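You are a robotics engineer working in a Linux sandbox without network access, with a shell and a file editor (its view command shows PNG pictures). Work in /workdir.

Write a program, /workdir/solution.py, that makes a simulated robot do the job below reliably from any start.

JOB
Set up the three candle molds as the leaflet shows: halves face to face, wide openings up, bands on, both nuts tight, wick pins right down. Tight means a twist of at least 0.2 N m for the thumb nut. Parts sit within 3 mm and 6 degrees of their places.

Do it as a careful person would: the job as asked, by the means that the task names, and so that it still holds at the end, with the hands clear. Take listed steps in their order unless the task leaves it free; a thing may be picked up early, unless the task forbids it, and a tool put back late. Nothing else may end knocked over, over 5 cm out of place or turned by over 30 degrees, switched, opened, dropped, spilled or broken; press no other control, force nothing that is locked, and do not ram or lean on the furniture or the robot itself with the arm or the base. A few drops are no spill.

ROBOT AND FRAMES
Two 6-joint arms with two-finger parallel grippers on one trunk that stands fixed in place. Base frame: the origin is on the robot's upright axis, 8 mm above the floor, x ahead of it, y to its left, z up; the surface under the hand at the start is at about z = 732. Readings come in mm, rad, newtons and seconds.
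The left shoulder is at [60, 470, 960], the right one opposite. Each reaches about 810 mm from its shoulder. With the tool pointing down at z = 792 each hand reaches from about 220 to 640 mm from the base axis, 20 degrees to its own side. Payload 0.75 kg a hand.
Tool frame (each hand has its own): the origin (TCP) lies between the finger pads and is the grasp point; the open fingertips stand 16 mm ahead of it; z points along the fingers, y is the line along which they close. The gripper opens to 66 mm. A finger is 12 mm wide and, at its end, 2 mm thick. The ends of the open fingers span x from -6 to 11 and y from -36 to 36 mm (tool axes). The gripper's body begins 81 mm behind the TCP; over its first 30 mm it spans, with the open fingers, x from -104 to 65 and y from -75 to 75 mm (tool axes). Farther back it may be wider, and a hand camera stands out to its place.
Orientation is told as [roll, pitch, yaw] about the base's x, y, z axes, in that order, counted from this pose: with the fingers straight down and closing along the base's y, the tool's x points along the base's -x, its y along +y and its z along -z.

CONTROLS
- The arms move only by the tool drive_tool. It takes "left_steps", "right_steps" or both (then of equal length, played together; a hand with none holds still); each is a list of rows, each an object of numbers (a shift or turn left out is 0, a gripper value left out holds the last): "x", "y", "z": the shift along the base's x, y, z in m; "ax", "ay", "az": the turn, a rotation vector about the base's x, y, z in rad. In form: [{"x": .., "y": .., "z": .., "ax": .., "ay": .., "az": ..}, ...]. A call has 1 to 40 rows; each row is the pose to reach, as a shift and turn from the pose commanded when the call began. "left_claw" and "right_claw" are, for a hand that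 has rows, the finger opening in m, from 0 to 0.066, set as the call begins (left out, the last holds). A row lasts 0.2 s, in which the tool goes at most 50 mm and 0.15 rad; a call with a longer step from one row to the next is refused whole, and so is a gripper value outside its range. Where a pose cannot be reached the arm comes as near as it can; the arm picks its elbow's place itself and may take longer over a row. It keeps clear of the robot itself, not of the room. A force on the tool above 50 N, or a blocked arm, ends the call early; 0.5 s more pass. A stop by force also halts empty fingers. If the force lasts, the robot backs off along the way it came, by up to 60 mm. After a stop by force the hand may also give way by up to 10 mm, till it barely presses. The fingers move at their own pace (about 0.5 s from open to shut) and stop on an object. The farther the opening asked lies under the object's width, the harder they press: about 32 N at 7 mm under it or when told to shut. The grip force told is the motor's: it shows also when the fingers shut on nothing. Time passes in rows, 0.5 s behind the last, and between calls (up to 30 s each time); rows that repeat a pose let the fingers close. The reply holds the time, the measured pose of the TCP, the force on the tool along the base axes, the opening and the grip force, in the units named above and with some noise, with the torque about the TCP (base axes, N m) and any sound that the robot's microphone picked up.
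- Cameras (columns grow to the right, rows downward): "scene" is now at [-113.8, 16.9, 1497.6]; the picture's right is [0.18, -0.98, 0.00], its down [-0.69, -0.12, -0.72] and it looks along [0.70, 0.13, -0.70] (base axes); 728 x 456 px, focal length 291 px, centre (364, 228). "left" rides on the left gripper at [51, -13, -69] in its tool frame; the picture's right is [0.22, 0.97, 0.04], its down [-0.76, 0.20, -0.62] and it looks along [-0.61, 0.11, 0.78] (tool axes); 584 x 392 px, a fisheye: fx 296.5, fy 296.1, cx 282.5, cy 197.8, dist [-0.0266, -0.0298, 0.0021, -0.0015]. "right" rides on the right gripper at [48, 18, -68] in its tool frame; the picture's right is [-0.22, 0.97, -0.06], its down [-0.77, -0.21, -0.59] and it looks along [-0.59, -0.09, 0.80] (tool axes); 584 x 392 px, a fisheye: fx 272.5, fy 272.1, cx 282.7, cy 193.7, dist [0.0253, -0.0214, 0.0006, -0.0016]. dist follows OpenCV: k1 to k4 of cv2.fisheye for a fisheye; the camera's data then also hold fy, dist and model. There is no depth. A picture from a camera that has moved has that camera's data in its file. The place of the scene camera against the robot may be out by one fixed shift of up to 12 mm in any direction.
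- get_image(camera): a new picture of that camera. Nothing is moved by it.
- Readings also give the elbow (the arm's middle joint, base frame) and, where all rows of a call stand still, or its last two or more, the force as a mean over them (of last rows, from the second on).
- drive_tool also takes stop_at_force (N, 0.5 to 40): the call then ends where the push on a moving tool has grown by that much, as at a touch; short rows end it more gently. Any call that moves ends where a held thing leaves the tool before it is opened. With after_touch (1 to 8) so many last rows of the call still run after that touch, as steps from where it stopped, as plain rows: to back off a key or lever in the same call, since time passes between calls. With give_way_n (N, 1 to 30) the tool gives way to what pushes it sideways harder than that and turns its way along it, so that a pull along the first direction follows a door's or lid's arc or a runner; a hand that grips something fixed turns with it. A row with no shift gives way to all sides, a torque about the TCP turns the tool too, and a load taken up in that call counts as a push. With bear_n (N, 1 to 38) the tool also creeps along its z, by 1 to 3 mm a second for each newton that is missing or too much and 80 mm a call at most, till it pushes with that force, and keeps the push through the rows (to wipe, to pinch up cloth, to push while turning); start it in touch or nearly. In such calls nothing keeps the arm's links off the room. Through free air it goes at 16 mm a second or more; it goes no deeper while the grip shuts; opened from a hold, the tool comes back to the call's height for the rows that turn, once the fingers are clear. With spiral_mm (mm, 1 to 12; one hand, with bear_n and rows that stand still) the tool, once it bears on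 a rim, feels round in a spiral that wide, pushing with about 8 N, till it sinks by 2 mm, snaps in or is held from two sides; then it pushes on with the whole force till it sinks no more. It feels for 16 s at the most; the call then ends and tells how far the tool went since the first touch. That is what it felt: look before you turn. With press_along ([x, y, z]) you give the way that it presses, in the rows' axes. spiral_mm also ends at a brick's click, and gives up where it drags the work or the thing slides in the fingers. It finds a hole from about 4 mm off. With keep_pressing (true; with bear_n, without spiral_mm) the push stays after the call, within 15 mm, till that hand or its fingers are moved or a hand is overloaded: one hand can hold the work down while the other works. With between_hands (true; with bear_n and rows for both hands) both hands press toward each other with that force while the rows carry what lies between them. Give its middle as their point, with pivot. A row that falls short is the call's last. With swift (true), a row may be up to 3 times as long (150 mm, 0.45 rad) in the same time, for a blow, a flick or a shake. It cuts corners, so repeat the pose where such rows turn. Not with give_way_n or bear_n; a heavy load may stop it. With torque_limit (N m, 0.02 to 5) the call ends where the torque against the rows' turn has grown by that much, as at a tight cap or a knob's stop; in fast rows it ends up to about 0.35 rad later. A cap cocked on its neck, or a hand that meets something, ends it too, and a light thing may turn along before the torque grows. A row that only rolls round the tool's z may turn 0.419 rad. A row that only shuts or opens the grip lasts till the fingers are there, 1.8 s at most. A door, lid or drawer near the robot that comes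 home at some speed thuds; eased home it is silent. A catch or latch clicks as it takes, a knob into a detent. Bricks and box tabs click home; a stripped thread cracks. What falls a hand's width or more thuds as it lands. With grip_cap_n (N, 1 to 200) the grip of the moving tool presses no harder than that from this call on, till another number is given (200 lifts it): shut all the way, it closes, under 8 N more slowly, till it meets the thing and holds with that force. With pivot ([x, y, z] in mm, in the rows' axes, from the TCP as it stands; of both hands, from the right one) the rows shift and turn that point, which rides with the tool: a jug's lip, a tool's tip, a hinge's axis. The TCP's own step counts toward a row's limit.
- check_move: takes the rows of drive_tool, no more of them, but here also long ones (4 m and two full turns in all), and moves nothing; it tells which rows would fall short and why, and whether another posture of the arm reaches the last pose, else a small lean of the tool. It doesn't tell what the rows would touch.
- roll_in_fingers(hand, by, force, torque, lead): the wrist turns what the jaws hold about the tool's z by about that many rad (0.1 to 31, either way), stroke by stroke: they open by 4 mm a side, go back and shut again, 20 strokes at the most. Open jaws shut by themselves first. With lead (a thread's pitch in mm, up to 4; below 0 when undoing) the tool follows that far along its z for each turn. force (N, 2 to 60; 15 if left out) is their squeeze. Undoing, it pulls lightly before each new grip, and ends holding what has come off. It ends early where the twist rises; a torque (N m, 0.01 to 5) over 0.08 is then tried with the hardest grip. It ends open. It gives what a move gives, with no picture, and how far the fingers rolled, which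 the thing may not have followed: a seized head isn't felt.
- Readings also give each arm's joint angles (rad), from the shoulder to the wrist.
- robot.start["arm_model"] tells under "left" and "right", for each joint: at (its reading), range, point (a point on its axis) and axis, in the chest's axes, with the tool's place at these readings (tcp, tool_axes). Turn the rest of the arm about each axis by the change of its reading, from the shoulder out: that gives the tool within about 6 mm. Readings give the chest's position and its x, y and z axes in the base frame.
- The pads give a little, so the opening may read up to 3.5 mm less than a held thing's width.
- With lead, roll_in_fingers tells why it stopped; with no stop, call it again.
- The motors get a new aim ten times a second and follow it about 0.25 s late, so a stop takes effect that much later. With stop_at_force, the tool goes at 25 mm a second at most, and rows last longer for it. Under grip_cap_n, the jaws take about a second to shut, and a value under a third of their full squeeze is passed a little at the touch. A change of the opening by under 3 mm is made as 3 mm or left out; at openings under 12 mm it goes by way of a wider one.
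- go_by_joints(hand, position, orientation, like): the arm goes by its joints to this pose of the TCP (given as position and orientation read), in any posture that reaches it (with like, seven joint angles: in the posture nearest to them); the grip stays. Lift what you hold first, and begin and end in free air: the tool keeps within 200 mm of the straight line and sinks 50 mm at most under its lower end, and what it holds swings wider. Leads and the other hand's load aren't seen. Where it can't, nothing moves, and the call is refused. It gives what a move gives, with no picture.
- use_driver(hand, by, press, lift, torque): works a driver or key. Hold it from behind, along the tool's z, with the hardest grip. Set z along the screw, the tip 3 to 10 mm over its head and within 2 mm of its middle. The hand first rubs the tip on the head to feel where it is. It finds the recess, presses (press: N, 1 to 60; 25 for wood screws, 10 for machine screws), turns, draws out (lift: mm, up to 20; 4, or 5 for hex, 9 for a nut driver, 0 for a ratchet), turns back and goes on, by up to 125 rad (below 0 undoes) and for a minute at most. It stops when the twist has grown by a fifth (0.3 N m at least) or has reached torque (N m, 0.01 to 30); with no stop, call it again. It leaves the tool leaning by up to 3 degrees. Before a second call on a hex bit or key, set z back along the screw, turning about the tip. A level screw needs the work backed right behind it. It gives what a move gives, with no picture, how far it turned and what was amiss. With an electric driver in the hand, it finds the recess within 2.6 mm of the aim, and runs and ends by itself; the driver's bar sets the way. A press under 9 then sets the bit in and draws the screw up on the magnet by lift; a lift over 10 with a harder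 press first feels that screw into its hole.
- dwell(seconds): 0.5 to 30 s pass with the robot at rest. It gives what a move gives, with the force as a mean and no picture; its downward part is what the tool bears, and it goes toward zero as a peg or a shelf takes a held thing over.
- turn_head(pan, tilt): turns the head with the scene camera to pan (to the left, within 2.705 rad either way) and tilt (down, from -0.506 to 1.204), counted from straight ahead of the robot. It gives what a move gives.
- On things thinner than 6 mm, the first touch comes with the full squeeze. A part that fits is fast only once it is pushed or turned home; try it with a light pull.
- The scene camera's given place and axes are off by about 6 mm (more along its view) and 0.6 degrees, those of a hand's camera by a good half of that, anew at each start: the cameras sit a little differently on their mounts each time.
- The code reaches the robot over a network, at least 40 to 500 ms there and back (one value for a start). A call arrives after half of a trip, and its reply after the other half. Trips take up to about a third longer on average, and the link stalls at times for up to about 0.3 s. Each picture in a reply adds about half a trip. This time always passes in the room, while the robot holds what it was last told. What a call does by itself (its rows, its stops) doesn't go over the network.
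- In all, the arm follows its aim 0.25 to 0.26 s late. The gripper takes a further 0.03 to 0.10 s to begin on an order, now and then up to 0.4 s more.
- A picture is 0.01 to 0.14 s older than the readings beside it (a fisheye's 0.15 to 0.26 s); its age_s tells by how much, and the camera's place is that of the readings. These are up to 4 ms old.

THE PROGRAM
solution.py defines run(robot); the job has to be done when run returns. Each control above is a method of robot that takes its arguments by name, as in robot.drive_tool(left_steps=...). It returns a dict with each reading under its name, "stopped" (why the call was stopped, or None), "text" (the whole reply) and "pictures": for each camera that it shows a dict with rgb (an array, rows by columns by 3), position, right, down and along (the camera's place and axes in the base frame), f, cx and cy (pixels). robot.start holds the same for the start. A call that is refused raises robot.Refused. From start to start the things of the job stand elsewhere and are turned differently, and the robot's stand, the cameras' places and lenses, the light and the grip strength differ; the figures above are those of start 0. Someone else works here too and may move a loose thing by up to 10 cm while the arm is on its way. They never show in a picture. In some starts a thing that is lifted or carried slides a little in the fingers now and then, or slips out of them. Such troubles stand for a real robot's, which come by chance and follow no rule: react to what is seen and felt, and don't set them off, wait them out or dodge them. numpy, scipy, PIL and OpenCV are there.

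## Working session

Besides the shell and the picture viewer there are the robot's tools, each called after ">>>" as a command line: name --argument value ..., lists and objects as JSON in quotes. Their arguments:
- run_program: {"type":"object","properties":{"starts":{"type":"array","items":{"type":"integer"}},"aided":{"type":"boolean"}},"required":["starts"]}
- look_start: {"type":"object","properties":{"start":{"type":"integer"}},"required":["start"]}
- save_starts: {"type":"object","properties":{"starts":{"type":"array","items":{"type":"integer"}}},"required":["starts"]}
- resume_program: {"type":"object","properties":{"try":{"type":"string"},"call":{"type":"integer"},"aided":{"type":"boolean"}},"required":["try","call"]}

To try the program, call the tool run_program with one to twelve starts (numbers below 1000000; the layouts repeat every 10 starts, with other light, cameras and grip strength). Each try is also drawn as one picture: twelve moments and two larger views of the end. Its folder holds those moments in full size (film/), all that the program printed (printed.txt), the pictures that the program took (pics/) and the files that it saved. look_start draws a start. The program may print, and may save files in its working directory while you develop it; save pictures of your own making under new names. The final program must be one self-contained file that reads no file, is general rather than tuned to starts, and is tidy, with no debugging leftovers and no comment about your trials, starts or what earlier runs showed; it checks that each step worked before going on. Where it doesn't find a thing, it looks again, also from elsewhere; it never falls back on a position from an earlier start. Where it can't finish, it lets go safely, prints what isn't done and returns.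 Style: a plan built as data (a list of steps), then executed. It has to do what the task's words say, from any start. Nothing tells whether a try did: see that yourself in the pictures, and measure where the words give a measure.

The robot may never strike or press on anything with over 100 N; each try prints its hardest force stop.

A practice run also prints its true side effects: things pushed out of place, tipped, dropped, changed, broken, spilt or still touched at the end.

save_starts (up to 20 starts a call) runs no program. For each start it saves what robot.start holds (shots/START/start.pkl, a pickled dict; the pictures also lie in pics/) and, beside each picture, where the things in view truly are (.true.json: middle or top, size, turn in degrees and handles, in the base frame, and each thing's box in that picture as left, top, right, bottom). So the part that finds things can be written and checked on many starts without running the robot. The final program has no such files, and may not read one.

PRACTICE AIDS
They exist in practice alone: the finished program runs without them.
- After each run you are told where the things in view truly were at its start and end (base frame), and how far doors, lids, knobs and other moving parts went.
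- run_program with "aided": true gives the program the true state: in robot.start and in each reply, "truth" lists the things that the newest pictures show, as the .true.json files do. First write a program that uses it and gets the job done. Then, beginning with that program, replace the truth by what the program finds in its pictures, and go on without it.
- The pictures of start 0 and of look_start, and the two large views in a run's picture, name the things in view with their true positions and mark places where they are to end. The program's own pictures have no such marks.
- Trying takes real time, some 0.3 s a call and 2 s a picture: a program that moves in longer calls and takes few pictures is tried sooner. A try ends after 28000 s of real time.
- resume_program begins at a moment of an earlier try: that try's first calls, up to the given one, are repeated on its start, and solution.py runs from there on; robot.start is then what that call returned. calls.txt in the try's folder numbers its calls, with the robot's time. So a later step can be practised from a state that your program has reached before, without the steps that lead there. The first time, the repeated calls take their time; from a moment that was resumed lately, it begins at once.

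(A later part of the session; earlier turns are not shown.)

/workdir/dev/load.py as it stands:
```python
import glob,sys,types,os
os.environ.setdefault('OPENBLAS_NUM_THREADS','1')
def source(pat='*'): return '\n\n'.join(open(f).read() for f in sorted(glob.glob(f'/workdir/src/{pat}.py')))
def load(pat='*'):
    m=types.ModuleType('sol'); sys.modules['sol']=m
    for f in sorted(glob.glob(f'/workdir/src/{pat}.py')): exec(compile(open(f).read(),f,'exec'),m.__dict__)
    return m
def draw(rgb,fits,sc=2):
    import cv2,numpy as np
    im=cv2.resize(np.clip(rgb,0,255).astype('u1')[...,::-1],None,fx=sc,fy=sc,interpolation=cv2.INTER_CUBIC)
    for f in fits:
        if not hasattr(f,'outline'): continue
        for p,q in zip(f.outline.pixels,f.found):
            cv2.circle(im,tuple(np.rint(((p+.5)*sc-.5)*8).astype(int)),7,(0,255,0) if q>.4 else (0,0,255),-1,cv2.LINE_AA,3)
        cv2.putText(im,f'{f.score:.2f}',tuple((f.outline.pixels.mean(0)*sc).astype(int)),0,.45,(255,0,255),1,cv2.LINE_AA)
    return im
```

```bash
cd /workdir && cat src/j_job.py
```

```text
# --------------------------------------------------------------------------
# The steps of the job
# --------------------------------------------------------------------------

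# A part's place on the base: where its origin goes, its heading, the height at which it first meets the other parts,
# and how far beside its place it hovers, enters, and is pushed at the end.
Seat = namedtuple("Seat", "name place yaw entry beside", defaults=[(0, 0, 0)])
HOVER, SEAT_MM, SEAT_ANGLE = 12, 3, 6 * DEG
LIGHT_GRIP, HARD_GRIP = 10, 200
# Twists (N m) as read at the wrist, whose own friction makes up about 0.05 of them.
SNUG_TWIST, LEAST_TWIST, TIGHT_TWIST = 0.18, 0.28, 0.35
BASE_WEIGHT, STUD_GRIP = 11.5, 110


@lru_cache(None)
def column(x, y):
    return block((-x, -y, -200), (x, y, 200))


def strength(reach, wrist_reach):
    """How many newtons a hand can lift with its fingers and its wrist that far out from the shoulder."""
    return (13400 - 16 * wrist_reach) / reach - 3


def best_tilt(T, scale, enough):
    """How many newtons the arms can lift at the base's studs, and the tilted pose that shares the load to that end."""
    options = []
    for degrees in sorted(range(-18, 19, 3), key=abs):
        P = T @ turned(np.eye(4), degrees * DEG * Y, np.sign(degrees) * 150 * scale * X)
        studs = apply(P, scale * np.array([(x, 0, STUD_GRIP) for x in STUDS]))[:, :2]
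        shares = norm(studs[::-1] - apply(P, 12 * Z)[:2], axis=1) / norm(studs[1] - studs[0])
        reaches = norm(studs - ((60, 470), (60, -470)), axis=1)
        options.append((min(*(strength(reaches, reaches - 140) / shares), enough), P))
    return max(options, key=lambda option: option[0])


class Job(Hands):
    failed_lifts = 0

    def survey(self):
        """Find the hand cameras' mounts and the parts."""
        self.call("turn_head", pan=0.1, tilt=0.85)
        view = self.overview()
        for arm in self.arms:
            shots = [(View(self.robot.start["pictures"][arm.side]), self.robot.start[arm.side + "_gripper_width"]),
                     (self.picture(arm.side), arm.opening)]
            arm.camera.value = find_mount(shots, arm.camera.value)
            A = adjoint(inverse(arm.camera.value))
            arm.camera.loosen(A @ spread(0.4, 0.3) @ A.T)
        for name in ("plate", "bridge", "base"):
            if not self.loose(name):
                self.discover(view, self.head, name)
        self.find_base()
        self.middle = self.base.middle()[1]
        self.find_leaflet()
        self.sweep(LOOSE_KINDS)
        self.find_pin_block()

    def find_base(self):
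        """Its y is to point away from the robot."""
        self.search_for("base")
        self.base = self.loose("base")[0]
        if self.base.pose()[0, 1] < 0:
            self.base.relabel(rot(np.pi * Z))

    def find_leaflet(self):
        """The leaflet is the white card that leans back behind the base."""
        behind = apply(inverse(self.base.pose()), GRID)[..., 1] > 55
        white = GRID[ndimage.binary_opening((self.table_tones()[..., 2] > 0.25) & behind, iterations=2)]
        if len(white) > 100:
            R = max(turns(Z, *range(-20, 21)), key=lambda R: (white @ R[:, 0] < (white @ R[:, 0]).min() + 14).sum())
            x, y, _ = (white @ R).T
            ends = y[x < x.min() + 30].min() - 8, y[x < x.min() + 30].max() + 8
            corners = [(x.min() + back, end, self.kit.table + z) for end in ends
                       for back, z in ((-6, 0), (150, 0), (75, 330), (150, 330))]
            self.walls = [Solid(corners @ R.T)]
            note('leaflet', self.walls[0].corners[[0, 4], :2])  # DEV

    def find_pin_block(self):
        pins = sorted((part.middle() for part in self.loose("pin") if part.trust > 1), key=lambda p: p[1])
        if len(pins) > 1:
            along = unit((pins[-1] - pins[0]) * (1, 1, 0))
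            row = np.linspace(pins[0] - 22 * along, pins[-1] + 22 * along, 40) * (1, 1, 0) + (self.kit.table + 33) * Z
            self.pin_block = balls(np.vstack([row + aside * np.cross(Z, along) for aside in (-17, 0, 17)]), 0)

    def wood(self):
        """Points on the wooden boards and rests, with the piece of its rest that the plate may hide."""
        wood = GRID[self.table_tones()[..., 0] > 0.06] + (self.kit.table + 10) * Z
        for part in self.loose("nut") + self.loose("band"):
            wood = wood[norm(wood - part.middle(), axis=1) > part.shape.high[0] + 20]
        for plate in self.loose("plate"):
            wood = np.vstack([wood, apply(plate.pose(), plate.shape.points * (0.4, 1.4, 0))])
        return wood

    def footprint_gap(self, poses, points):
        """How near the base in any of these poses comes to the points, as seen from above."""
        footprint = column(*self.base.shape.high[:2].round())
        return min(footprint.placed(T).distance(points[:, :3]).min(initial=99) for T in poses)

    def working_place(self, wood):
        """Where the base is to stand: close to the robot, where both hands reach it from above."""
        places = [pose((x, y, self.kit.table), rot(-np.pi / 2 * Z)) for x in (264, 254) for y in (15, 35, -5)]
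        return max(places, key=lambda T: min(self.footprint_gap([T], wood), 15))

    def base_lies_flat(self):
        return apply(self.base.pose(), self.base.shape.corners * (1, 1, 0))[:, 2].max() < self.kit.table + 4

    def base_within_reach(self):
        T = self.base.pose()
        return self.base_lies_flat() and abs(T[0, 3] - 259) < 17 and abs(T[1, 3] - 15) < 35 and angle(T[:3, 1], X) < 5 * DEG

    def lifting_place(self, wood, others):
        """Where to slide the base so that the arms can lift it, and the parts that are in the way."""
        start, need = self.base.pose(), BASE_WEIGHT + 2 + 2 * self.failed_lifts
        bother = 1 / (1 + 3 * self.failed_lifts)
        clouds = [wood] + [part.cloud() for part in others] + [np.linspace(*wall.corners[[0, 4]]) for wall in self.walls]
        margins = [min(self.footprint_gap([start], cloud) - 1, 3 + 7 * bother) for cloud in clouds]
        best = best_tilt(start, self.kit.scale, need)[0] + 0.4 * bother, start, []
        for size in np.geomspace(1, 0.1, 1500):
            T = (start if size > 0.5 else best[1]) @ exp(size * chance.normal(0, (45, 45, 0, 0, 0, 0.3)))
            step = log(inverse(start) @ T)
            merit = best_tilt(T, self.kit.scale, need)[0] - bother * (norm(step[:2]) + 150 * abs(step[5])) / 300
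            if merit > best[0]:
                met = [self.footprint_gap(between(start, T, 4), cloud) < margin for cloud, margin in zip(clouds, margins)]
                blocking = list(itertools.compress(others, met[1:]))
                merit -= 1.5 * bother * len(blocking)
                if len(blocking) == sum(met) and merit > best[0]:
                    best = merit, T, blocking
        note('  lifting place', best[0], log(inverse(start) @ best[1]) * (1, 1, 0, 0, 0, 57), [p.name for p in best[2]])  # DEV
        return best[1:]

    def bring_base(self):
        """Clear the working place and carry the base there; where it is too heavy to lift, first slide it nearer."""
        slid = False
        for arm in filter(self.held, self.arms):
            self.put_away(arm)
        for _ in range(12):
            if self.base_within_reach():
                return
            self.find_lost()
            wood, others = self.wood(), [part for part in self.loose() if part is not self.base]
            goal = self.working_place(wood)
            place, blocking = (self.base.pose(), []) if slid or not self.base_lies_flat() else self.lifting_place(wood, others)
            blocking += [part for part in others if self.footprint_gap([goal], part.cloud()) < 20
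                         or self.footprint_gap([goal], part.middle()[None]) < (80 if part.name == "bridge" else 55)
                         or part.name == "half" and self.footprint_gap(between(place, goal, 9)[1:], part.cloud()) < 25]
            if blocking:
                self.set_aside(blocking[0], Solid(np.vstack([column(215, 95).placed(T).corners for T in (goal, place)])))
            elif np.allclose(place, self.base.pose()):
                Carrying(self, self.base_way(goal, others), (STUD_GRIP,), BASE_WEIGHT).run()
            else:
                Carrying(self, between(self.base.pose(), place, 3), (50, 85, STUD_GRIP), BASE_WEIGHT / 3).run()
                slid = True
        raise Trouble("the base doesn't get to its working place")

    def base_way(self, goal, others):
        """The poses through which the base is carried: tilted toward the weaker arm at first, and just high enough."""
        start = self.base.pose()
        stops = between(best_tilt(start, self.kit.scale, 1.6 * BASE_WEIGHT)[1], goal, 5)
        top = max([30] + [part.cloud()[:, 2].max() - self.kit.table for part in others
                          if self.footprint_gap(between(start, goal, 9)[1:], part.cloud()) < 25])
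        lows = [apply(T, self.base.shape.corners)[:, 2].min() - self.kit.table for T in stops]
        note('  tilt', angle(stops[0][:3, 2], Z) / DEG, 'top', top)  # DEV
        return ([start, shifted(stops[0], 12 * Z)] + [shifted(T, (top + 28 - low) * Z) for T, low in zip(stops, lows)]
                + [shifted(goal, 5 * Z)])

    def look_at_base(self):
        """Look at it with each free hand's camera; gives what was made out of it and of the parts that it bears."""
        seen = set()
        for arm in self.free_arms(self.base.middle()):
            points = apply(self.base.pose(), np.array([(x, 0, 70) for x in SOCKETS]))
            if self.face([arm], points, 250, 50, Y, self.parts):
                seen |= self.made_out(self.look(arm, self.base)[1])
        return seen

    def made_out(self, fits):
        return {part for part in [self.base] + self.seated() if part in fits and fits[part].good()}

    def seat_pose(self, seat):
        return pose(self.kit.scale * np.array(seat.place), rot(seat.yaw * DEG * Z))

    def occupant(self, seat):
        return next((part for part in self.seated() if part.seat == seat), None)

    def sits_in(self, part, seat):
        """Whether the part's top is where the seat wants it; a nut may be farther down its stud."""
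        T, handling = inverse(self.seat_pose(seat)) @ part.seen_from(self.base)[0], HANDLING[part.name]
        tops = self.kit.scale * np.array(handling.keys) + part.shape.high[2] * Z
        floor = (-np.inf, -np.inf, 0 if part.name == "nut" and T[2, 3] > -12 else -np.inf)
        miss = min(norm(np.maximum(apply(T, tops) - tops @ R.T, floor), axis=1).max() for R in handling.alike)
        note('  sits', part.name, apply(T, tops) - tops, rotvec(T[:3, :3]) / DEG)  # DEV
        return miss < SEAT_MM and angle(T[:3, 2], Z) < SEAT_ANGLE

    def confirm(self, part, arm=None):
        """Make sure by eye that a part sits in its seat; if it doesn't, it counts as loose again."""
        for slope in (None, 55, 35)[arm is None:]:
            if slope:
                part.shake(2, 3, apply(part.pose(), part.shape.high[2] * Z))
                points = apply(part.pose(), part.shape.points[part.shape.points[:, 2] > part.shape.high[2] - 15][::6])
                arm = self.face(self.free_arms(part.middle()), points, max(170, 1.6 * part.shape.high[0]), slope,
                                ignoring=[part])
            fit = arm and self.look(arm, part)[1].get(part)
            if fit and fit.good() and self.sits_in(part, part.seat):
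                return True
        part.unseat()
        return False

    def allow_for_play(self):
        """The base may have been nudged, and each part may lie anywhere within the play of its seat."""
        self.base.shake((1, 1, 0.1), (0.02, 0.02, 0.3), self.base.pose()[:3, 3])
        for part in self.seated():
            if part.name != "nut":
                part.value = self.seat_pose(part.seat)
                part.renew(0 * part.own(), spread(*HANDLING[part.name].play))

    def strays(self):
        """The loose parts that lie on the base or against it."""
        over = block(self.base.shape.low, self.base.shape.high + 99 * Z).placed(self.base.pose())
        return [part for part in self.loose() if part is not self.base and part.trust > 0
                and over.distance(part.cloud()[:, :3]).min() < 3]

    def fit(self, seat):
        """Fetch a part and put it in its seat."""
        goal = self.base.pose() @ self.seat_pose(seat)
        arm = next((arm for arm in self.arms if self.held(arm)), None)
        if arm and self.held(arm).name != seat.name:
            arm = self.put_away(arm)
        if arm is None:
            for part in self.strays():
                if part not in self.parts or not self.inspect(part):
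                    continue
                if part.name == seat.name and self.sits_in(part, seat):
                    part.attach(self.base)
                    part.seat = seat
                    return
                if part.name != "pin" and (part.name != seat.name or norm((part.pose() - goal)[:2, 3]) > 25):
                    self.set_aside(part, None)
            arm = self.fetch(seat.name, goal, seat.entry * self.kit.scale + HOVER)
        checkpoint(self, 'holding')  # DEV
        (PinInsertion if seat.name == "pin" else Insertion)(self, arm, seat).run()

    def run_down(self, seat):
        Screwing(self, seat).run_down()

    def touch_down(self, seat):
        Screwing(self, seat).turn_till(SNUG_TWIST, back=1.2)

    def tighten(self, seat):
        Screwing(self, seat).turn_till(TIGHT_TWIST)

    def recover(self, step, setbacks):
        """Take stock after a step went wrong; where it keeps going wrong, the hand begins afresh."""
        for arm in self.arms:
            if not self.held(arm):
                self.set_fingers({arm: max(arm.opening + SPARE_OPENING, 30)}, grip_cap_n=HARD_GRIP)
            elif not self.check_load(arm) or setbacks % (4 if self.held(arm).name == "pin" else 2) == 0:
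                self.put_away(arm)
        if setbacks % 3 == 0:
            self.mirages.clear()
        if self.base is None:
            return
        for doubt in (4, 40):
            self.base.shake((doubt, doubt, 0.1), (0.02, 0.02, doubt / 5), self.base.pose()[:3, 3])
            seen = self.look_at_base()
            if any(KINDS[part.name].count == 1 for part in seen):
                break
        else:
            if not self.seated():
                self.drop(self.base)
                self.find_base()
        for part in self.seated(step.seat.name) if step.seat and step.seat.name in ("half", "band") else ():
            if part not in seen:
                self.confirm(part)
        self.find_lost()

    def withdraw(self):
        """Leave nothing in the fingers and take both hands away."""
        for way_out in (self.put_away, self.put_anyhow):
            for arm in filter(self.held, self.arms):
                with suppress(Trouble):
                    way_out(arm)
        for arm in sorted(self.arms, key=lambda arm: -arm.pose()[2, 3]):
            with suppress(Trouble):
                self.park(arm)


class Carrying:
    """Moving the base through some poses with both hands, which hold its studs and bear that many newtons."""

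    def __init__(self, job, way, heights, load):
        self.job, self.way, self.load = job, way, load
        self.grips = {arm: self.best_grip(arm, x, heights) for arm, x in zip(job.arms, STUDS)}

    def best_grip(self, arm, x, heights):
        """Of the grips that do for the whole way, the one that leaves the arm the most strength."""
        room, best = Room(self.job, [self.job.base]), (0, None)
        for grip in grips([(x, 0, z) for z in heights], range(0, 360, 10), 8, range(30, 80, 7), depth=8, ways=[1]):
            tools = [grip.tool(T, self.job.kit.scale, 0) for T in self.way]
            reaches = [norm((backed(tools[1], mm)[:3, 3] - arm.shoulder)[:2]) for mm in (0, arm.hand)]
            rating = (max(strength(*reaches), 1) * heights[0] / grip.point[2]
                      * ramp(arm.path_slack([arm.joints(T) for T in tools]), 0, 0.12))
            if rating > best[0]:
                path = [arm.joints(P) for T0, T1 in zip(tools, tools[1:]) for P in between(T0, T1, 3)]
                rating *= ramp(min(room.rate(arm, tools[0], 30, 0), room.rate(arm, tools[-1], 30, 0)), 0, 0.5)
                rating *= ramp(min(room.gap(arm, q, open_hand(8)) for q in path), 0, 15) * (arm.path_slack(path) > 0.05)
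                best = max(best, (rating, grip), key=lambda pair: pair[0])
        note('  stud grip', arm.side, best[0], best[1] and (best[1].tool(self.way[0], 1)[:3, 2].round(2).tolist(), best[1].point[2]))  # DEV
        if best[1] is None:
            raise Trouble("the base's studs can't be reached")
        return best[1]

    def tools(self, T):
        return {arm: grip.tool(T, self.job.kit.scale, 0) for arm, grip in self.grips.items()}

    def take(self):
        job, base = self.job, self.job.base
        for arm, T in self.tools(base.pose()).items():
            job.travel(arm, backed(T, BACK_OFF), 40)
        for arm in job.arms:
            fit = job.look(arm, base)[1].get(base)
            if fit and not fit.good():
                raise Trouble("the base isn't where it was")
        for arm, T in self.tools(base.pose()).items():
            job.reach_in(arm, T)
        job.set_fingers(dict.fromkeys(job.arms, 0))

    def go(self, T):
        job, tools = self.job, self.tools(T)
        for _ in range(3):
            if min(arm.opening for arm in job.arms) < 3:
                raise Trouble("a stud isn't in the fingers")
            count = int(max(norm((arm.pose() - tools[arm])[:3, 3]) for arm in job.arms) / 10) + 2
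            job.move({arm: [arm.joints(P) for P in between(arm.pose(), tools[arm], count)[1:]] for arm in job.arms})
            note('  carry', *[arm.pose()[:3, 3] - tools[arm][:3, 3] for arm in job.arms], *[arm.trim[1] * 1000 for arm in job.arms])  # DEV
            if max((tools[arm] - arm.pose())[2, 3] for arm in job.arms) < 7:
                return
        job.failed_lifts += 1
        raise Trouble("the base is too heavy this far out")

    def leave(self, T):
        """Let the base down at T, or else straight down onto whatever is under it."""
        job, tools = self.job, self.tools(self.way[-1] if T is None else T)
        if T is None:
            left, right = (apply(arm.pose(), TIP - 8 * Z) for arm in job.arms)
            T = pose((left + right) / 2, rot(heading(right - left) * Z))
            tools = {arm: shifted(arm.pose(), (tools[arm] - arm.pose())[2, 3] * Z) for arm in job.arms}
            job.base.rest_at(shifted(T, (job.kit.table + 10 - T[2, 3]) * Z), 20, 6, fallen=True)
        elif T is self.way[0]:
            job.base.shake((8, 8, 0.2), (0.05, 0.05, 3), T[:3, 3])
        else:
            job.base.rest_at(T, 8, 3)
        for arm in job.arms:
            arm.load, arm.trim = 0, np.zeros(6)
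        with suppress(Trouble):
            job.play({arm: np.linspace(arm.command, arm.commands([arm.joints(tools[arm])])[0], 12) for arm in job.arms})
        job.set_fingers(dict.fromkeys(job.arms, 40))
        job.move({arm: arm.line(arm.pose(), backed(arm.pose(), BACK_OFF)) for arm in job.arms})

    def run(self):
        job, end = self.job, self.way[0]
        self.take()
        correction = (job.base.pose() - self.way[0])[:3, 3]
        try:
            for arm in job.arms:
                arm.load = self.load / 2
            for T, share in zip(self.way[1:], np.linspace(1, 0, len(self.way) - 1)):
                if norm((T - self.way[0])[:2, 3]) > 20:
                    end = None
                self.go(shifted(T, share * correction))
            end = shifted(T, (job.kit.table - T[2, 3]) * Z)
        finally:
            self.leave(end)
        if not job.look_at_base():
            raise Trouble("the base isn't where it was put")


class Insertion:
    """Putting the held part into its seat. Places are told from the seat, along the axes of the part that guides it."""

    GUIDE, SURE, DEEP, PRESS, PECKS = "base", 0.6, 3, 4, 12

    def __init__(self, job, arm, seat):
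        self.job, self.arm, self.seat, self.part = job, arm, seat, job.held(arm)
        self.entry = seat.entry * job.kit.scale
        self.keys = job.kit.scale * np.array(HANDLING[seat.name].keys)
        self.guide = (job.seated(self.GUIDE) + [job.base])[0]
        self.check_load()
        job.allow_for_play()
        goal = job.base.pose() @ job.seat_pose(seat)
        self.part.relabel((inverse(job.best_turn(arm, goal, self.entry + HOVER)) @ goal)[:3, :3])
        self.goal = inverse(self.guide.pose()) @ goal

    def tool(self, *offset):
        """The tool pose that puts the part that far from its seat."""
        return self.guide.pose() @ shifted(self.goal, offset) @ inverse(self.part.value)

    def offsets(self):
        return apply(self.part.seen_from(self.guide)[0], self.keys) - apply(self.goal, self.keys)

    def height(self):
        return self.offsets()[:, 2].mean()

    def doubt(self):
        """The key point that is least well known against the guide: how badly, along which way, and where it is."""
        T, J = self.part.seen_from(self.guide)
        R, doubts = self.part.pose()[:3, :3], []
        for key in self.keys:
            K = (R @ np.c_[np.eye(3), -skew(key)] @ J)[:2]
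            values, vectors = np.linalg.eigh(K @ self.job.belief.cov @ K.T)
            doubts.append((np.sqrt(values[1]), np.r_[vectors[:, 1], 0], apply(self.part.pose(), key)))
        return max(doubts, key=lambda doubt: doubt[0])

    def check_load(self):
        if not self.job.check_load(self.arm):
            raise Trouble(f"the {self.part.name} isn't in the fingers as it should be")

    def sight(self, within):
        """Look with the hand's own camera, then with the other hand's till the part's place is well known."""
        job, other = self.job, self.job.other(self.arm)
        self.check_load()
        for _ in range(2):
            doubt, blind, key = self.doubt()
            note('  doubt', doubt, blind[:2], 'at', self.offsets())  # DEV
            points = key - HOVER / 2 * Z + np.array([(0, 0, 5), (0, 0, -3)])
            if doubt < within or not job.face([other], points, 170, 30, blind, [self.part]):
                break
            job.look(other, self.part)
        if job.base in job.fits and not job.made_out(job.fits):
            raise Trouble("the base isn't where it was")
        if norm(other.pose()[:3, 3] - self.part.middle()) < 330:
            job.park(other)

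    def sink(self, x, y):
        """Go down in short pushes as far as the part goes; gives the height that is left."""
        while True:
            height = min(self.height(), self.entry)
            push = 6 if height > self.entry - 4 else 12
            self.job.glide(self.arm, self.tool(x, y, max(height - push, -self.PRESS)), push / 3, gain=0)
            note('  sink', self.offsets())  # DEV
            if self.height() > height - 3 or self.height() < 2:
                return self.height()

    def enter(self):
        """Aim and go down; where the part lands on a rim, lift it and aim again."""
        job, arm, part = self.job, self.arm, self.part
        hover, aside, _ = self.seat.beside
        job.travel(arm, self.tool(0, hover, self.entry + HOVER))
        for attempt in range(self.PECKS):
            if attempt % 2 == 0:
                self.sight(self.SURE)
            x, y = chance.normal(0, min(0.1 * attempt, 0.6), 2)
            job.settle(arm, self.tool(x, y + aside, self.entry + 4), apply(part.value, self.keys))
            note('  settled', self.offsets(), 'attempt', attempt + 1)  # DEV
            if self.sink(x, y + aside) < self.DEEP:
                return
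            job.glide(arm, self.tool(x, y + aside, self.entry + 6), 4)
            part.shake(0.3, 1, arm.pose()[:3, 3])
        raise Trouble(f"the {part.name} doesn't go in")

    def finish(self):
        job, arm = self.job, self.arm
        _, aside, home = self.seat.beside
        if home != aside:
            job.glide(arm, self.tool(0, aside, 3), 2, gain=0)
            job.glide(arm, self.tool(0, home, 3), 2, gain=0)
        job.glide(arm, self.tool(0, home, -self.PRESS), 2, gain=0)
        note('  home', self.offsets())  # DEV
        job.let_go(arm, job.base)

    def run(self):
        job, part = self.job, self.part
        self.enter()
        self.finish()
        part.seat = self.seat
        if not job.confirm(part, self.arm):
            raise Trouble(f"the {part.name} doesn't sit right")


class PinInsertion(Insertion):
    GUIDE, SURE, PRESS, PECKS = "bridge", 0.5, 0, 20


class Screwing:
    """Turning a nut on its stud, stroke by stroke."""

    PITCH, STROKE = 1.25, 5.2

    def __init__(self, job, seat):
        self.job, self.nut = job, job.occupant(seat)
        self.grip = HANDLING["nut"].fitting[0]
        self.arm = job.free_arms(self.nut.middle())[0]
        job.park(job.other(self.arm))
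        job.travel(self.arm, backed(self.arm.forward(self.posture()), BACK_OFF), self.grip.width + SPARE_OPENING)
        self.look()

    def height(self):
        return self.nut.value[2, 3] - BRIDGE_TOP * self.job.kit.scale

    def posture(self):
        """The joint angles at which a stroke begins."""
        scale = self.job.kit.scale
        T = self.job.base.pose() @ pose((scale * self.nut.seat.place[0], 0, scale * BRIDGE_TOP + max(self.height(), 0)))
        return np.r_[self.arm.joints(self.grip.tool(T, scale))[:5], -self.STROKE / 2]

    def look(self):
        self.nut.shake((0.1, 0.1, 0.4), 0.3)
        self.job.base.shake((1, 1, 0.1), (0.02, 0.02, 1), self.nut.middle())
        self.job.look(self.arm, self.nut)
        note('  nut', self.height(), 'base', self.job.base.pose()[:2, 3], heading(self.job.base.pose()[:, 0]) / DEG)  # DEV

    def grasp(self, force):
        job, arm = self.job, self.arm
        job.play({arm: [arm.command - (self.STROKE / 2 + arm.angles()[5]) * np.eye(6)[5]]})
        job.settle(arm, arm.forward(self.posture()), within=1.5)
        job.set_fingers({arm: 0}, 7, grip_cap_n=force)

    def release(self):
        self.job.set_fingers({self.arm: self.grip.width + SPARE_OPENING}, grip_cap_n=HARD_GRIP)
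        self.look()

    def turn(self, by):
        arm, before = self.arm, self.arm.reading[5]
        self.job.play({arm: [arm.command + by * np.eye(6)[5]] * 2})
        self.nut.value = shifted(self.nut.value, (before - arm.reading[5]) / (2 * np.pi) * self.PITCH * Z)
        note(f'  turned {arm.reading[5] - before:.3f} lag {arm.command[5] - arm.reading[5]:.3f} twist {arm.twist:.2f} open {arm.opening}')  # DEV

    def leave(self):
        self.job.glide(self.arm, backed(self.arm.pose(), BACK_OFF), 8)

    def run_down(self):
        """Stop just over the bridge: pressing on one end alone would lever the other end up."""
        stuck = max(self.height() - 2, 3)
        for stroke in range(12):
            left = (self.height() - 0.3) / self.PITCH * 2 * np.pi
            if left < 1 or stroke == 5 and self.height() > stuck:
                break
            self.grasp(LIGHT_GRIP)
            self.turn(min(left, self.STROKE))
            self.release()
        self.leave()
        if self.height() > stuck:
            self.nut.unseat()
        if self.height() > 2:
            raise Trouble("the nut doesn't run down")

    def stroke(self, twist):
        """Turn in steps that shrink as the twist at the wrist nears that much; gives the twist that was reached."""
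        arm, twists, reached, step = self.arm, [0, 0], 0, 0.04
        while reached < twist and arm.angles()[5] < self.STROKE / 2:
            self.turn(step)
            twists.append(arm.twist)
            reached = max(reached, np.mean(twists[-3:]), arm.twist - 0.1)
            if reached > LEAST_TWIST and arm.twist < reached - 0.07:
                break
            step = np.clip(twist - max(twists) - 0.05, 0.03, 0.25) if max(twists) > 0.13 else 0.25
        return reached

    def turn_till(self, twist, back=0):
        """Turn till the twist is that much, or nearly so where the fingers slip; then turn back by some rad."""
        for _ in range(5):
            self.grasp(HARD_GRIP)
            reached = self.stroke(twist)
            done = reached >= min(twist, LEAST_TWIST)
            if done and back:
                self.turn(max(-back, -self.STROKE / 2 - 0.3 - self.arm.angles()[5]))
            self.release()
            if done:
                break
        self.leave()
        if not done or self.height() > 2.5:
            raise Trouble(f"the nut isn't tight: {reached:.2f} N m, {self.height():.1f} mm over the bridge")
```

```bash
cd /workdir && cat src/h_rig.py src/k_plan.py
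```

```text
# --------------------------------------------------------------------------
# Driving the robot and looking at things
# --------------------------------------------------------------------------

PARKED = {"left": pose((290, 500, 1040), TOOL_DOWN), "right": pose((290, -500, 1040), TOOL_DOWN)}
# The stretches of the table that each hand looks over, their y counted from the base's first place.
LOOKOUTS = {"left": [(480, 60), (680, 120), (660, 380), (420, 380), (320, 150)],
            "right": [(480, -80), (620, -280), (520, -420), (340, -300)]}
SNAG = 7


class Trouble(Exception):
    """Something didn't work; the step may be tried again."""


class Rig(Scene):
    def __init__(self, robot):
        super().__init__(robot.start)
        self.robot, self.head, self.base, self.tones = robot, None, None, None
        self.walls, self.snags, self.pin_block = [], [], np.zeros((0, 4))
        self.fits = {}

    def other(self, arm):
        return self.arms[arm is self.arms[0]]

    def call(self, control, **arguments):
        reply = getattr(self.robot, control)(**arguments)
        for arm in self.arms:
            arm.read(reply)
        return reply

    def play(self, commands, openings=None, **options):
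        """Send each arm its commands, a row each, and set the openings given."""
        count = max(map(len, commands.values()))
        table = {arm: [arm.command] + list(qs) + [qs[-1]] * (count - len(qs)) for arm, qs in commands.items()}
        rows = {arm: [] for arm in table}
        for i in range(count):
            pieces = max(arm.stride(qs[i], qs[i + 1], 49, 0.147) for arm, qs in table.items())
            for arm, qs in table.items():
                rows[arm] += list(np.linspace(qs[i], qs[i + 1], pieces + 1)[1:])
        for arm, opening in (openings or {}).items():
            options[arm.side + "_claw"] = float(np.clip(opening, 0, WIDE_OPEN)) / 1000
        for first in range(0, max(map(len, rows.values())), 40):
            steps = {arm.side + "_steps": arm.rows(qs[first:first + 40]) for arm, qs in rows.items()}
            reply = self.call("drive_tool", **steps, **options)
            short = bool(reply["stopped"]) or "out of reach" in reply["text"]
            astray = [arm for arm in rows if short and (reply["stopped"] or np.abs(arm.strain()).max() > 0.025)]
            for arm in astray:
                arm.command = arm.command - arm.strain()
            if astray:
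                self.check_fingers(*astray)
                raise Trouble("a move ended early: " + (reply["stopped"] or "out of reach"))

    def check_fingers(self, *arms):
        for arm in arms:
            part = self.held(arm)
            if part and arm.opening < min(part.width / 2 - 1, 6):
                self.drop(part)
                raise Trouble(f"the {part.name} has slipped out")

    def move(self, paths, openings=None, gain=0.6):
        """Follow paths of true joint angles and come to rest; with a gain, they end in free air."""
        self.play({arm: arm.commands(path + path[-1:]) for arm, path in paths.items()}, openings)
        for arm in paths:
            arm.note_lag(gain)

    def glide(self, arm, T, mm=12, gain=0.6, opening=None):
        """Go straight to a tool pose, that many mm a row."""
        self.move({arm: arm.line(arm.pose(), T, mm)}, None if opening is None else {arm: opening}, gain)

    def settle(self, arm, T, points=(TIP,), within=0.8):
        """Go to a tool pose in free air and correct till these points of the tool frame are there."""
        for attempt in range(4):
            self.glide(arm, T, 6, 0.4 if attempt else 0.6)
            miss = norm((apply(arm.pose(), points) - apply(T, points)) * (1, 1, 0.5), axis=1).max()
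            if miss > 3: note('  settle miss', miss, 'attempt', attempt, arm.trim * 1000)  # DEV
            if miss < within:
                break
            if miss > SNAG and attempt:
                self.snags.append(T)
                raise Trouble("something is in the hand's way")

    def set_fingers(self, openings, rows=4, **options):
        self.play({arm: [arm.command] * rows for arm in openings}, openings, **options)

    def travel(self, arm, T, opening=None):
        """Go to a tool pose over whatever is in the way; the other arm makes room if it has to."""
        load = self.held(arm)
        body = Body(hand_solids(max(arm.opening, opening or 0))
                    + ([solid.placed(load.value) for solid in load.shape.solids] if load else []))
        other, parking = self.other(arm), T is PARKED[arm.side]
        if not parking and not self.held(other):
            cloud = other.cloud()
            if min(arm_gap(arm, q, body, cloud) for q in Room(self, [load]).route(arm, T, body)[1]) < 35:
                self.park(other)
        room = Room(self, [load], other)
        merit, path = room.route(arm, T, body)
        if merit < 0.7: note('  route merit', merit, arm.side, arm.pose()[:3, 3], T[:3, 3], other.pose()[:3, 3], *room.why)  # DEV
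        if merit < 0 and not parking:
            raise Trouble("there is no clear way for the hand")
        self.move({arm: path}, None if opening is None else {arm: opening})
        if load:
            load.slip(3, 4)

    def park(self, *arms):
        for arm in sorted(arms, key=lambda arm: -arm.pose()[2, 3]):
            if norm(arm.pose()[:3, 3] - PARKED[arm.side][:3, 3]) > 30:
                self.travel(arm, PARKED[arm.side])

    def picture(self, camera):
        return View(self.robot.get_image(camera=camera)["pictures"][camera])

    def look(self, arm, focus=None):
        """Take a picture with a hand camera and learn from it; gives the view and the fits."""
        view = self.picture(arm.side)
        snapshot(self, focus)  # DEV
        fits = self.fits = self.follow(view, arm.camera, focus)
        overlay(view, fits.values(), arm.side)  # DEV
        note('  look', arm.side, *[f"{'*' * (p is focus)}{p.name}:{f.score:.2f}/{f.surprise:.0f}" for p, f in fits.items() if p is focus or p is self.base or not f.good()])  # DEV
        return view, fits

    def face(self, arms, points, distance, slope, blind=0 * X, ignoring=()):
        """Bring the first of these arms that can to where its camera shows the points; gives that arm."""
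        for arm in arms:
            other = self.other(arm)
            solids = [solid for part in self.parts if part not in ignoring for solid in part.solids()]
            if not self.held(other) and norm(other.pose()[:2, 3] - points.mean(0)[:2]) < 330:
                self.park(other)
            T = Room(self, (), other).vantage(arm, points, solids + other.solids() + [SLAB], distance, slope, blind)
            if T is not None:
                self.travel(arm, T, WIDE_OPEN)
                return arm
        return None

    def free_arms(self, point):
        """The empty-handed arms, the one nearer to the point first."""
        return sorted((arm for arm in self.arms if not self.held(arm)), key=lambda arm: norm(arm.shoulder - point))

    def overview(self):
        """A picture of the whole table with the arms out of the way."""
        self.park(*self.arms)
        view = self.picture("scene")
        self.head = self.head or Frame(self.belief, None, view.given, spread(9, 0.6))
        fits = self.follow(view, self.head)
        overlay(view, fits.values(), 'scene')  # DEV
        return view

    def table_tones(self):
        """How each cell of the table differs in tone from the bare mat; with a part in hand, as last seen."""
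        if not any(map(self.held, self.arms)):
            view = self.overview()
            tones = view.sample(view.tones, view.project(apply(inverse(self.head.pose()), GRID + self.kit.table * Z)))
            mat = (np.abs(GRID[..., 1] - self.middle) < TABLE_SIDE - 100) & (GRID[..., 0] > 224)
            self.tones = np.where(mat[..., None], tones - np.median(tones[mat & (GRID[..., 0] < 600)], axis=0), -1)
        return self.tones

    def scan(self, arms, spot, names, fallen=False):
        """Look over a stretch of the table with a hand camera for parts of these kinds."""
        arm = self.face(arms, np.r_[spot[:2], self.kit.table + 30][None], 330, 60, ignoring=self.parts)
        if arm:
            view, _ = self.look(arm)
            for name in filter(self.missing, names if arm.calibrated() else ()):
                self.discover(view, arm.camera, name, fallen=fallen)

    def sweep(self, names, fallen=False, enough=lambda: False):
        for stretches in itertools.zip_longest(*LOOKOUTS.values()):
            for arm, stretch in zip(self.arms, stretches):
                if stretch and not self.held(arm) and not enough():
                    self.scan([arm], stretch + chance.normal((0, self.middle), 60 * fallen), names, fallen)

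    def inspect(self, part):
        """Look at a loose part from close by, at a doubtful one from more sides; tells whether it is there."""
        long = KINDS[part.name].count == 1
        sure, blind = part.trust > 1 and part.upright, part.pose()[:3, 0] * long
        for views, slope in enumerate((45 if part.name == "pin" else 60, 42, 30), 1):
            arm = self.face(self.free_arms(part.middle()), apply(part.pose(), part.shape.points[::12]),
                            270 if long else 180, slope, blind, [part])
            if arm is None:
                break
            part.shake(*NUDGE)
            view, _ = self.look(arm, part)
            fit = self.try_turns(part, view, arm.camera)
            if fit.good() and (views == 3 or (sure or views == 2) and part.lead == CLEAR_LEAD):
                part.trust = 3
                return True
            if not (fit.good() or sure and fit.score > 0.4):
                break
            if not long:
                blind = unit((part.middle() - arm.camera.pose()[:3, 3]) * (1, 1, 0))
        note('  lost', part.name, part.middle())  # DEV
        self.mirages.append(part.middle())
        self.drop(part)
        return False

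    def find_lost(self):
        """Look for the parts that have gone from sight around where they last were."""
        lost, self.lost = self.lost, []
        for name, spot in reversed(lost):
            if sum(part.name == name for part in self.parts) < KINDS[name].count:
                self.scan(self.free_arms(spot), spot, [name], True)

    def search_for(self, name):
        """Make sure that a loose part of this kind is known."""
        self.find_lost()
        if not self.loose(name):
            self.discover(self.overview(), self.head, name, fallen=True)
        self.sweep([name], True, lambda: self.loose(name))
        if not self.loose(name):
            raise Trouble(f"no {name} is to be seen")
# --------------------------------------------------------------------------
# The plan, in the leaflet's order, and its execution
# --------------------------------------------------------------------------

Step = namedtuple("Step", "title action seat", defaults=[None])
MOLDS = dict(zip(("left", "middle", "right"), SOCKETS))
NUTS = {side: Seat("nut", (x, 0, 140.4), 0, 7.6) for side, x in zip(HANDS, STUDS)}
PLAN = [
    Step("find the parts", Job.survey),
    Step("bring the base within reach", Job.bring_base),
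    *(Step(f"stand the {mold} rear half in the base", Job.fit, Seat("half", (x, 9.8, 8), 0, 12, (-7, -7, 3)))
      for mold, x in MOLDS.items()),
    *(Step(f"stand the {mold} front half against it", Job.fit, Seat("half", (x, -9.5, 8), 180, 12, (-10, 0, 0)))
      for mold, x in MOLDS.items()),
    *(Step(f"slide the {mold} band on", Job.fit, Seat("band", (x, 0, 74), 0, 24)) for mold, x in MOLDS.items()),
    Step("lay the pouring plate over the studs", Job.fit, Seat("plate", (0, 0, 98), 0, 50)),
    Step("set the pin bridge on the plate", Job.fit, Seat("bridge", (0, 0, 106), 0, 42)),
    Step("set the left nut on its stud", Job.fit, NUTS["left"]),
    Step("run the left nut down", Job.run_down, NUTS["left"]),
    Step("set the right nut on its stud", Job.fit, NUTS["right"]),
    Step("run the right nut down", Job.run_down, NUTS["right"]),
    Step("bring the right nut onto the bridge", Job.touch_down, NUTS["right"]),
    Step("tighten the left nut", Job.tighten, NUTS["left"]),
    Step("tighten the right nut", Job.tighten, NUTS["right"]),
    Step("check that the left nut is still tight", Job.tighten, NUTS["left"]),
    *(Step(f"push the {mold} wick pin right down", Job.fit, Seat("pin", (x, 0, 10), 0, 122))
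      for mold, x in MOLDS.items()),
]
TRIES_PER_STEP, SETBACKS_IN_ALL = 12, 50


def still_holds(step, job):
    if step.action is Job.bring_base:
        return bool(job.seated()) or job.base_within_reach()
    return step.seat is None or job.occupant(step.seat) is not None


def run(robot):
    job, done, setbacks, failed = Job(robot), set(), Counter(), None
    job, done = restore(job, done)  # DEV
    while max(setbacks.values(), default=0) < TRIES_PER_STEP and sum(setbacks.values()) < SETBACKS_IN_ALL:
        step = failed
        try:
            if failed:
                job.recover(failed, setbacks[failed])
            done = {step for step in done if still_holds(step, job)}
            step = next((step for step in PLAN if step not in done), None)
            if step is None:
                break
            begin(job, step, done)  # DEV
            step.action(job, *[step.seat] * bool(step.seat))
            done.add(step)
            job.snags.clear()
            failed = None
        except (Trouble, ValueError, robot.Refused) as trouble:
            print(f"Setback in '{step.title}': {trouble}")
            note('SETBACK', _tb.format_exc(limit=-3) if isinstance(trouble, ValueError) else trouble)  # DEV
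            setbacks[step] += 1
            failed = step
    job.withdraw()
    left = [step.title for step in PLAN if step not in done]
    print("Not done: " + "; ".join(left) if left else "The molds are set up.")
```

```bash
cd /workdir && cat dev/rp.py dev/x_slip.py dev/build.py; sed -n 1,200p dev/harness.py
```

```text
"""helpers: load a checkpoint, pictures of a run by call number"""
import sys,pickle,zlib,glob; sys.path.insert(0,'/workdir/dev')
from load import *; m=load(); from sol import *
from mont import mont
np.set_printoptions(precision=2,suppress=True,linewidth=220,legacy='1.25')
m.note=print; m.snapshot=m.overlay=m.checkpoint=lambda *a:0
def ck(run,n,p='c'): return pickle.loads(zlib.decompress(open(f'/workdir/runs/{run}/{p}{n:04d}.ck','rb').read()))
def logof(run): return pickle.load(open(f'/workdir/runs/{run}/log.pkl','rb'))
def pic(run,n):
    G=[x for x in logof(run) if x[0]=='get_image']; F=[f for f in sorted(glob.glob(f'/workdir/runs/{run}/pics/*.png'),key=lambda f:int(f.split('/')[-1].split('_')[0]))][-len(G):]
    for x,f in zip(G,F):
        if x[3]==n: p=dict(x[2]['pictures'][x[1]['camera']]); assert x[1]['camera'] in f; p['rgb']=cv2.imread(f)[...,::-1]; return p
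def upto(j,run,a,b):
    for name,k,r,n in logof(run):
        if a<n<=b and 'left_position' in r:
            for arm in j.arms: arm.read(r)
def plane(p,T,s,o,u,v,ur,vr,k=8,grid=5,gain=1):
    """rectified picture of plane o+a*u+b*v (nominal mm) of a part at T in the camera frame"""
    view=View(p); a=np.arange(ur[0],ur[1],1/k); b=np.arange(vr[1],vr[0],-1/k)
    P=np.array(o)+a[None,:,None]*np.array(u)+b[:,None,None]*np.array(v)
    im=np.clip(gain*cv2.remap(np.float32(p['rgb']),np.float32(view.project(apply(T,P*s))),None,cv2.INTER_CUBIC),0,255).astype('u1')[...,::-1].copy()
    for x in range(-(-ur[0]//grid)*grid,ur[1],grid):
        for y in range(-(-vr[0]//grid)*grid,vr[1],grid): cv2.circle(im,(int((x-ur[0])*k),int((vr[1]-y)*k)),1,(0,0,255),-1)
        if x%(2*grid)==0: cv2.putText(im,str(x),(int((x-ur[0])*k)-8,12),0,.35,(0,255,255))
    for y in range(-(-vr[0]//grid)*grid,vr[1],grid):
        if y%(2*grid)==0: cv2.putText(im,str(y),(0,int((vr[1]-y)*k)+4),0,.35,(0,255,255))
    return im
# forced drops in the real plan: each listed step loses its part once, somewhere on the way to the seat
def _main(robot,job): pass
_DROPS=[{3,10,13,21},{7,8,12,22},{5,11,15,23},{4,9,15,21}]
_rng=np.random.default_rng(); _fell=set(); _move=Rig.move
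def _slipping(job,paths,*a,**k):
    arm,path=next(iter(paths.items())); part=job.held(arm)
    if part and _sys._getframe(2).f_code.co_name=='enter' and _sys._getframe(1).f_code.co_name=='travel' and job.at not in _fell:
        if not hasattr(_Dev,'drops'): _Dev.drops=_DROPS[_rng.integers(4)]; note('DROPS',sorted(_Dev.drops))
        if job.at in _Dev.drops:
            _fell.add(job.at); _move(job,{arm:path[:1+_rng.integers(len(path))]}); note('DROP',part.name,part.middle())
            job.set_fingers({arm:66},5); job.set_fingers({arm:0},5); job.check_fingers(arm)
            raise Trouble('still held')
    return _move(job,paths,*a,**k)
Rig.move=_slipping
"""build.py [main=dev/x.py] [ck=runs/../cNNNN.ck] | final"""
import sys,base64,re; sys.path.insert(0,'/workdir/dev')
from load import source
a=dict(x.split('=') if '=' in x else (x,1) for x in sys.argv[1:]); s=source()
if 'final' in a: s=''.join(l for l in s.splitlines(True) if not l.rstrip().endswith('# DEV'))
else:
    s+='\n\n'+open('/workdir/dev/harness.py').read()+'\n'+open(a.get('main','/workdir/dev/main.py')).read()
    s+=f"\n_STEPS=[{a.get('steps','')}]"
    s+=f"\n_UNTIL={int(a.get('until',999))}\n"
    s+=f"_STATE={base64.b64encode(open(a['ck'],'rb').read())!r}\n_CALL={int(a['ck'][-7:-3])}\n" if 'ck' in a else '_STATE=None\n'
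compile(s,'solution.py','exec'); open('/workdir/solution.py','w').write(s); print(len(s.splitlines()),'lines',len(s),'bytes')
# ---- development harness ----
import pickle as _pk, sys as _sys, types as _ty, time as _tm, traceback as _tb, os as _os, base64 as _b64, zlib as _zl
np.set_printoptions(precision=1, suppress=True, linewidth=250, legacy='1.25')
class _Dev: n=0; clock=0; out=None; log=[]; root='.'; pics=True
_print=print
def print(s): s.startswith('Setback') or _print(s[:110])
def note(*a):
    s=' '.join(f'{x:.2f}' if isinstance(x,(float,np.floating)) else ('['+' '.join(f'{v:.1f}' for v in x.ravel())+']') if isinstance(x,np.ndarray) else str(x) for x in a)
    _print(f'{_Dev.n} {_Dev.clock:.0f}s {s}',file=_Dev.out,flush=True)
def overlay(view,fits,tag,solids=()):
    if not _Dev.pics: return
    sc=2; im=cv2.resize(np.clip(view.rgb,0,255).astype('u1')[...,::-1],None,fx=sc,fy=sc,interpolation=cv2.INTER_CUBIC)
    for s in solids:
        if s.centre[2]>20: cv2.polylines(im,[cv2.convexHull(((view.project(s.corners)+.5)*sc).astype(np.int32))],True,(0,255,255),1)
    for f in fits:
        if not hasattr(f,'outline'): continue
        for p,q in zip(f.outline.pixels,f.found):
            cv2.circle(im,tuple(np.rint(((p+.5)*sc-.5)*8).astype(int).tolist()),7,(0,255,0) if q>.4 else (0,0,255),-1,cv2.LINE_AA,3)
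        cv2.putText(im,f'{f.score:.2f}',tuple((f.outline.pixels.max(0)*sc).astype(int).tolist()),0,.5,(255,0,255),1,cv2.LINE_AA)
    cv2.putText(im,f'{_Dev.n} {tag}',(5,20),0,.7,(255,255,255),2)
    cv2.imwrite(f'{_Dev.root}/o{_Dev.n:04d}.jpg',im,[cv2.IMWRITE_JPEG_QUALITY,85])
class _Rec:
    def __init__(s,r): s.r=r; s.start=r.start; s.Refused=r.Refused; s.keep('start',{},r.start)
    def keep(s,name,k,o):
        _Dev.log.append((name,k,{**o,'pictures':{c:{a:b for a,b in p.items() if a!='rgb'} for c,p in o['pictures'].items()}},_Dev.n))
    def __getattr__(s,name):
        def f(**k):
            o=getattr(s.r,name)(**k); _Dev.n+=1; _Dev.clock=o.get('clock',_Dev.clock); s.keep(name,k,o)
            odd=[l for l in o['text'].split('\n') if l and not l.startswith(('clock','left_','right_','left joints','right joints','chest','head pan','stops so far'))]
            if odd and name!='get_image': note('TEXT',' | '.join(odd)[:400])
            return o
        return f
def _register():
    m=_ty.ModuleType('sol'); m.__dict__.update({k:v for k,v in globals().items() if k!='__name__'})
    for v in list(globals().values()):
        if isinstance(v,type) and v.__module__==Scene.__module__ and v is not Scene: v.__module__='sol'
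    Scene.__module__='sol'; _sys.modules['sol']=m
def snapshot(job,focus):
    job.focus=focus; checkpoint(job,None,'l')
def checkpoint(job,tag,p='c'):
    r=job.robot; job.robot=None; sh=job.kit.shapes; job.kit.shapes={}
    try: open(f'{_Dev.root}/{p}{_Dev.n:04d}.ck','wb').write(_zl.compress(_pk.dumps(job)))
    finally: job.robot=r; job.kit.shapes=sh
    if tag: note('=====',tag,'cpu',round(_tm.process_time()))
class _Stop(BaseException): pass
def begin(job,step,done):
    job.at=PLAN.index(step); checkpoint(job,f'{job.at} {step.title}')
    if job.at==1: note('scale',job.kit.scale*100,'table',job.kit.table,*[f'{p.name}{p.trust}{p.middle()[:2].round().astype(int)}' for p in job.parts])
    if job.at>=_UNTIL: _main(job.robot,job); raise _Stop
def restore(job,done):
    if _STATE:
        r=job.robot; job=_pk.loads(_zl.decompress(_b64.b64decode(_STATE))); job.robot=r; _Dev.n=_CALL; done=set(PLAN[:job.at])
    return job,(set(PLAN)-{PLAN[i] for i in _STEPS} if _STEPS else done)
_run=run
def run(robot):
    _register(); _Dev.out=open('trace.txt','w')
    if _STATE: Job.__init__=lambda s,r: setattr(s,'robot',r)
    try: _run(_Rec(robot)); note('===== returned cpu',round(_tm.process_time()))
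    except _Stop: pass
    except Exception: note(_tb.format_exc(limit=-4)); print('CRASH')
    finally: _pk.dump(_Dev.log,open('log.pkl','wb'))
```

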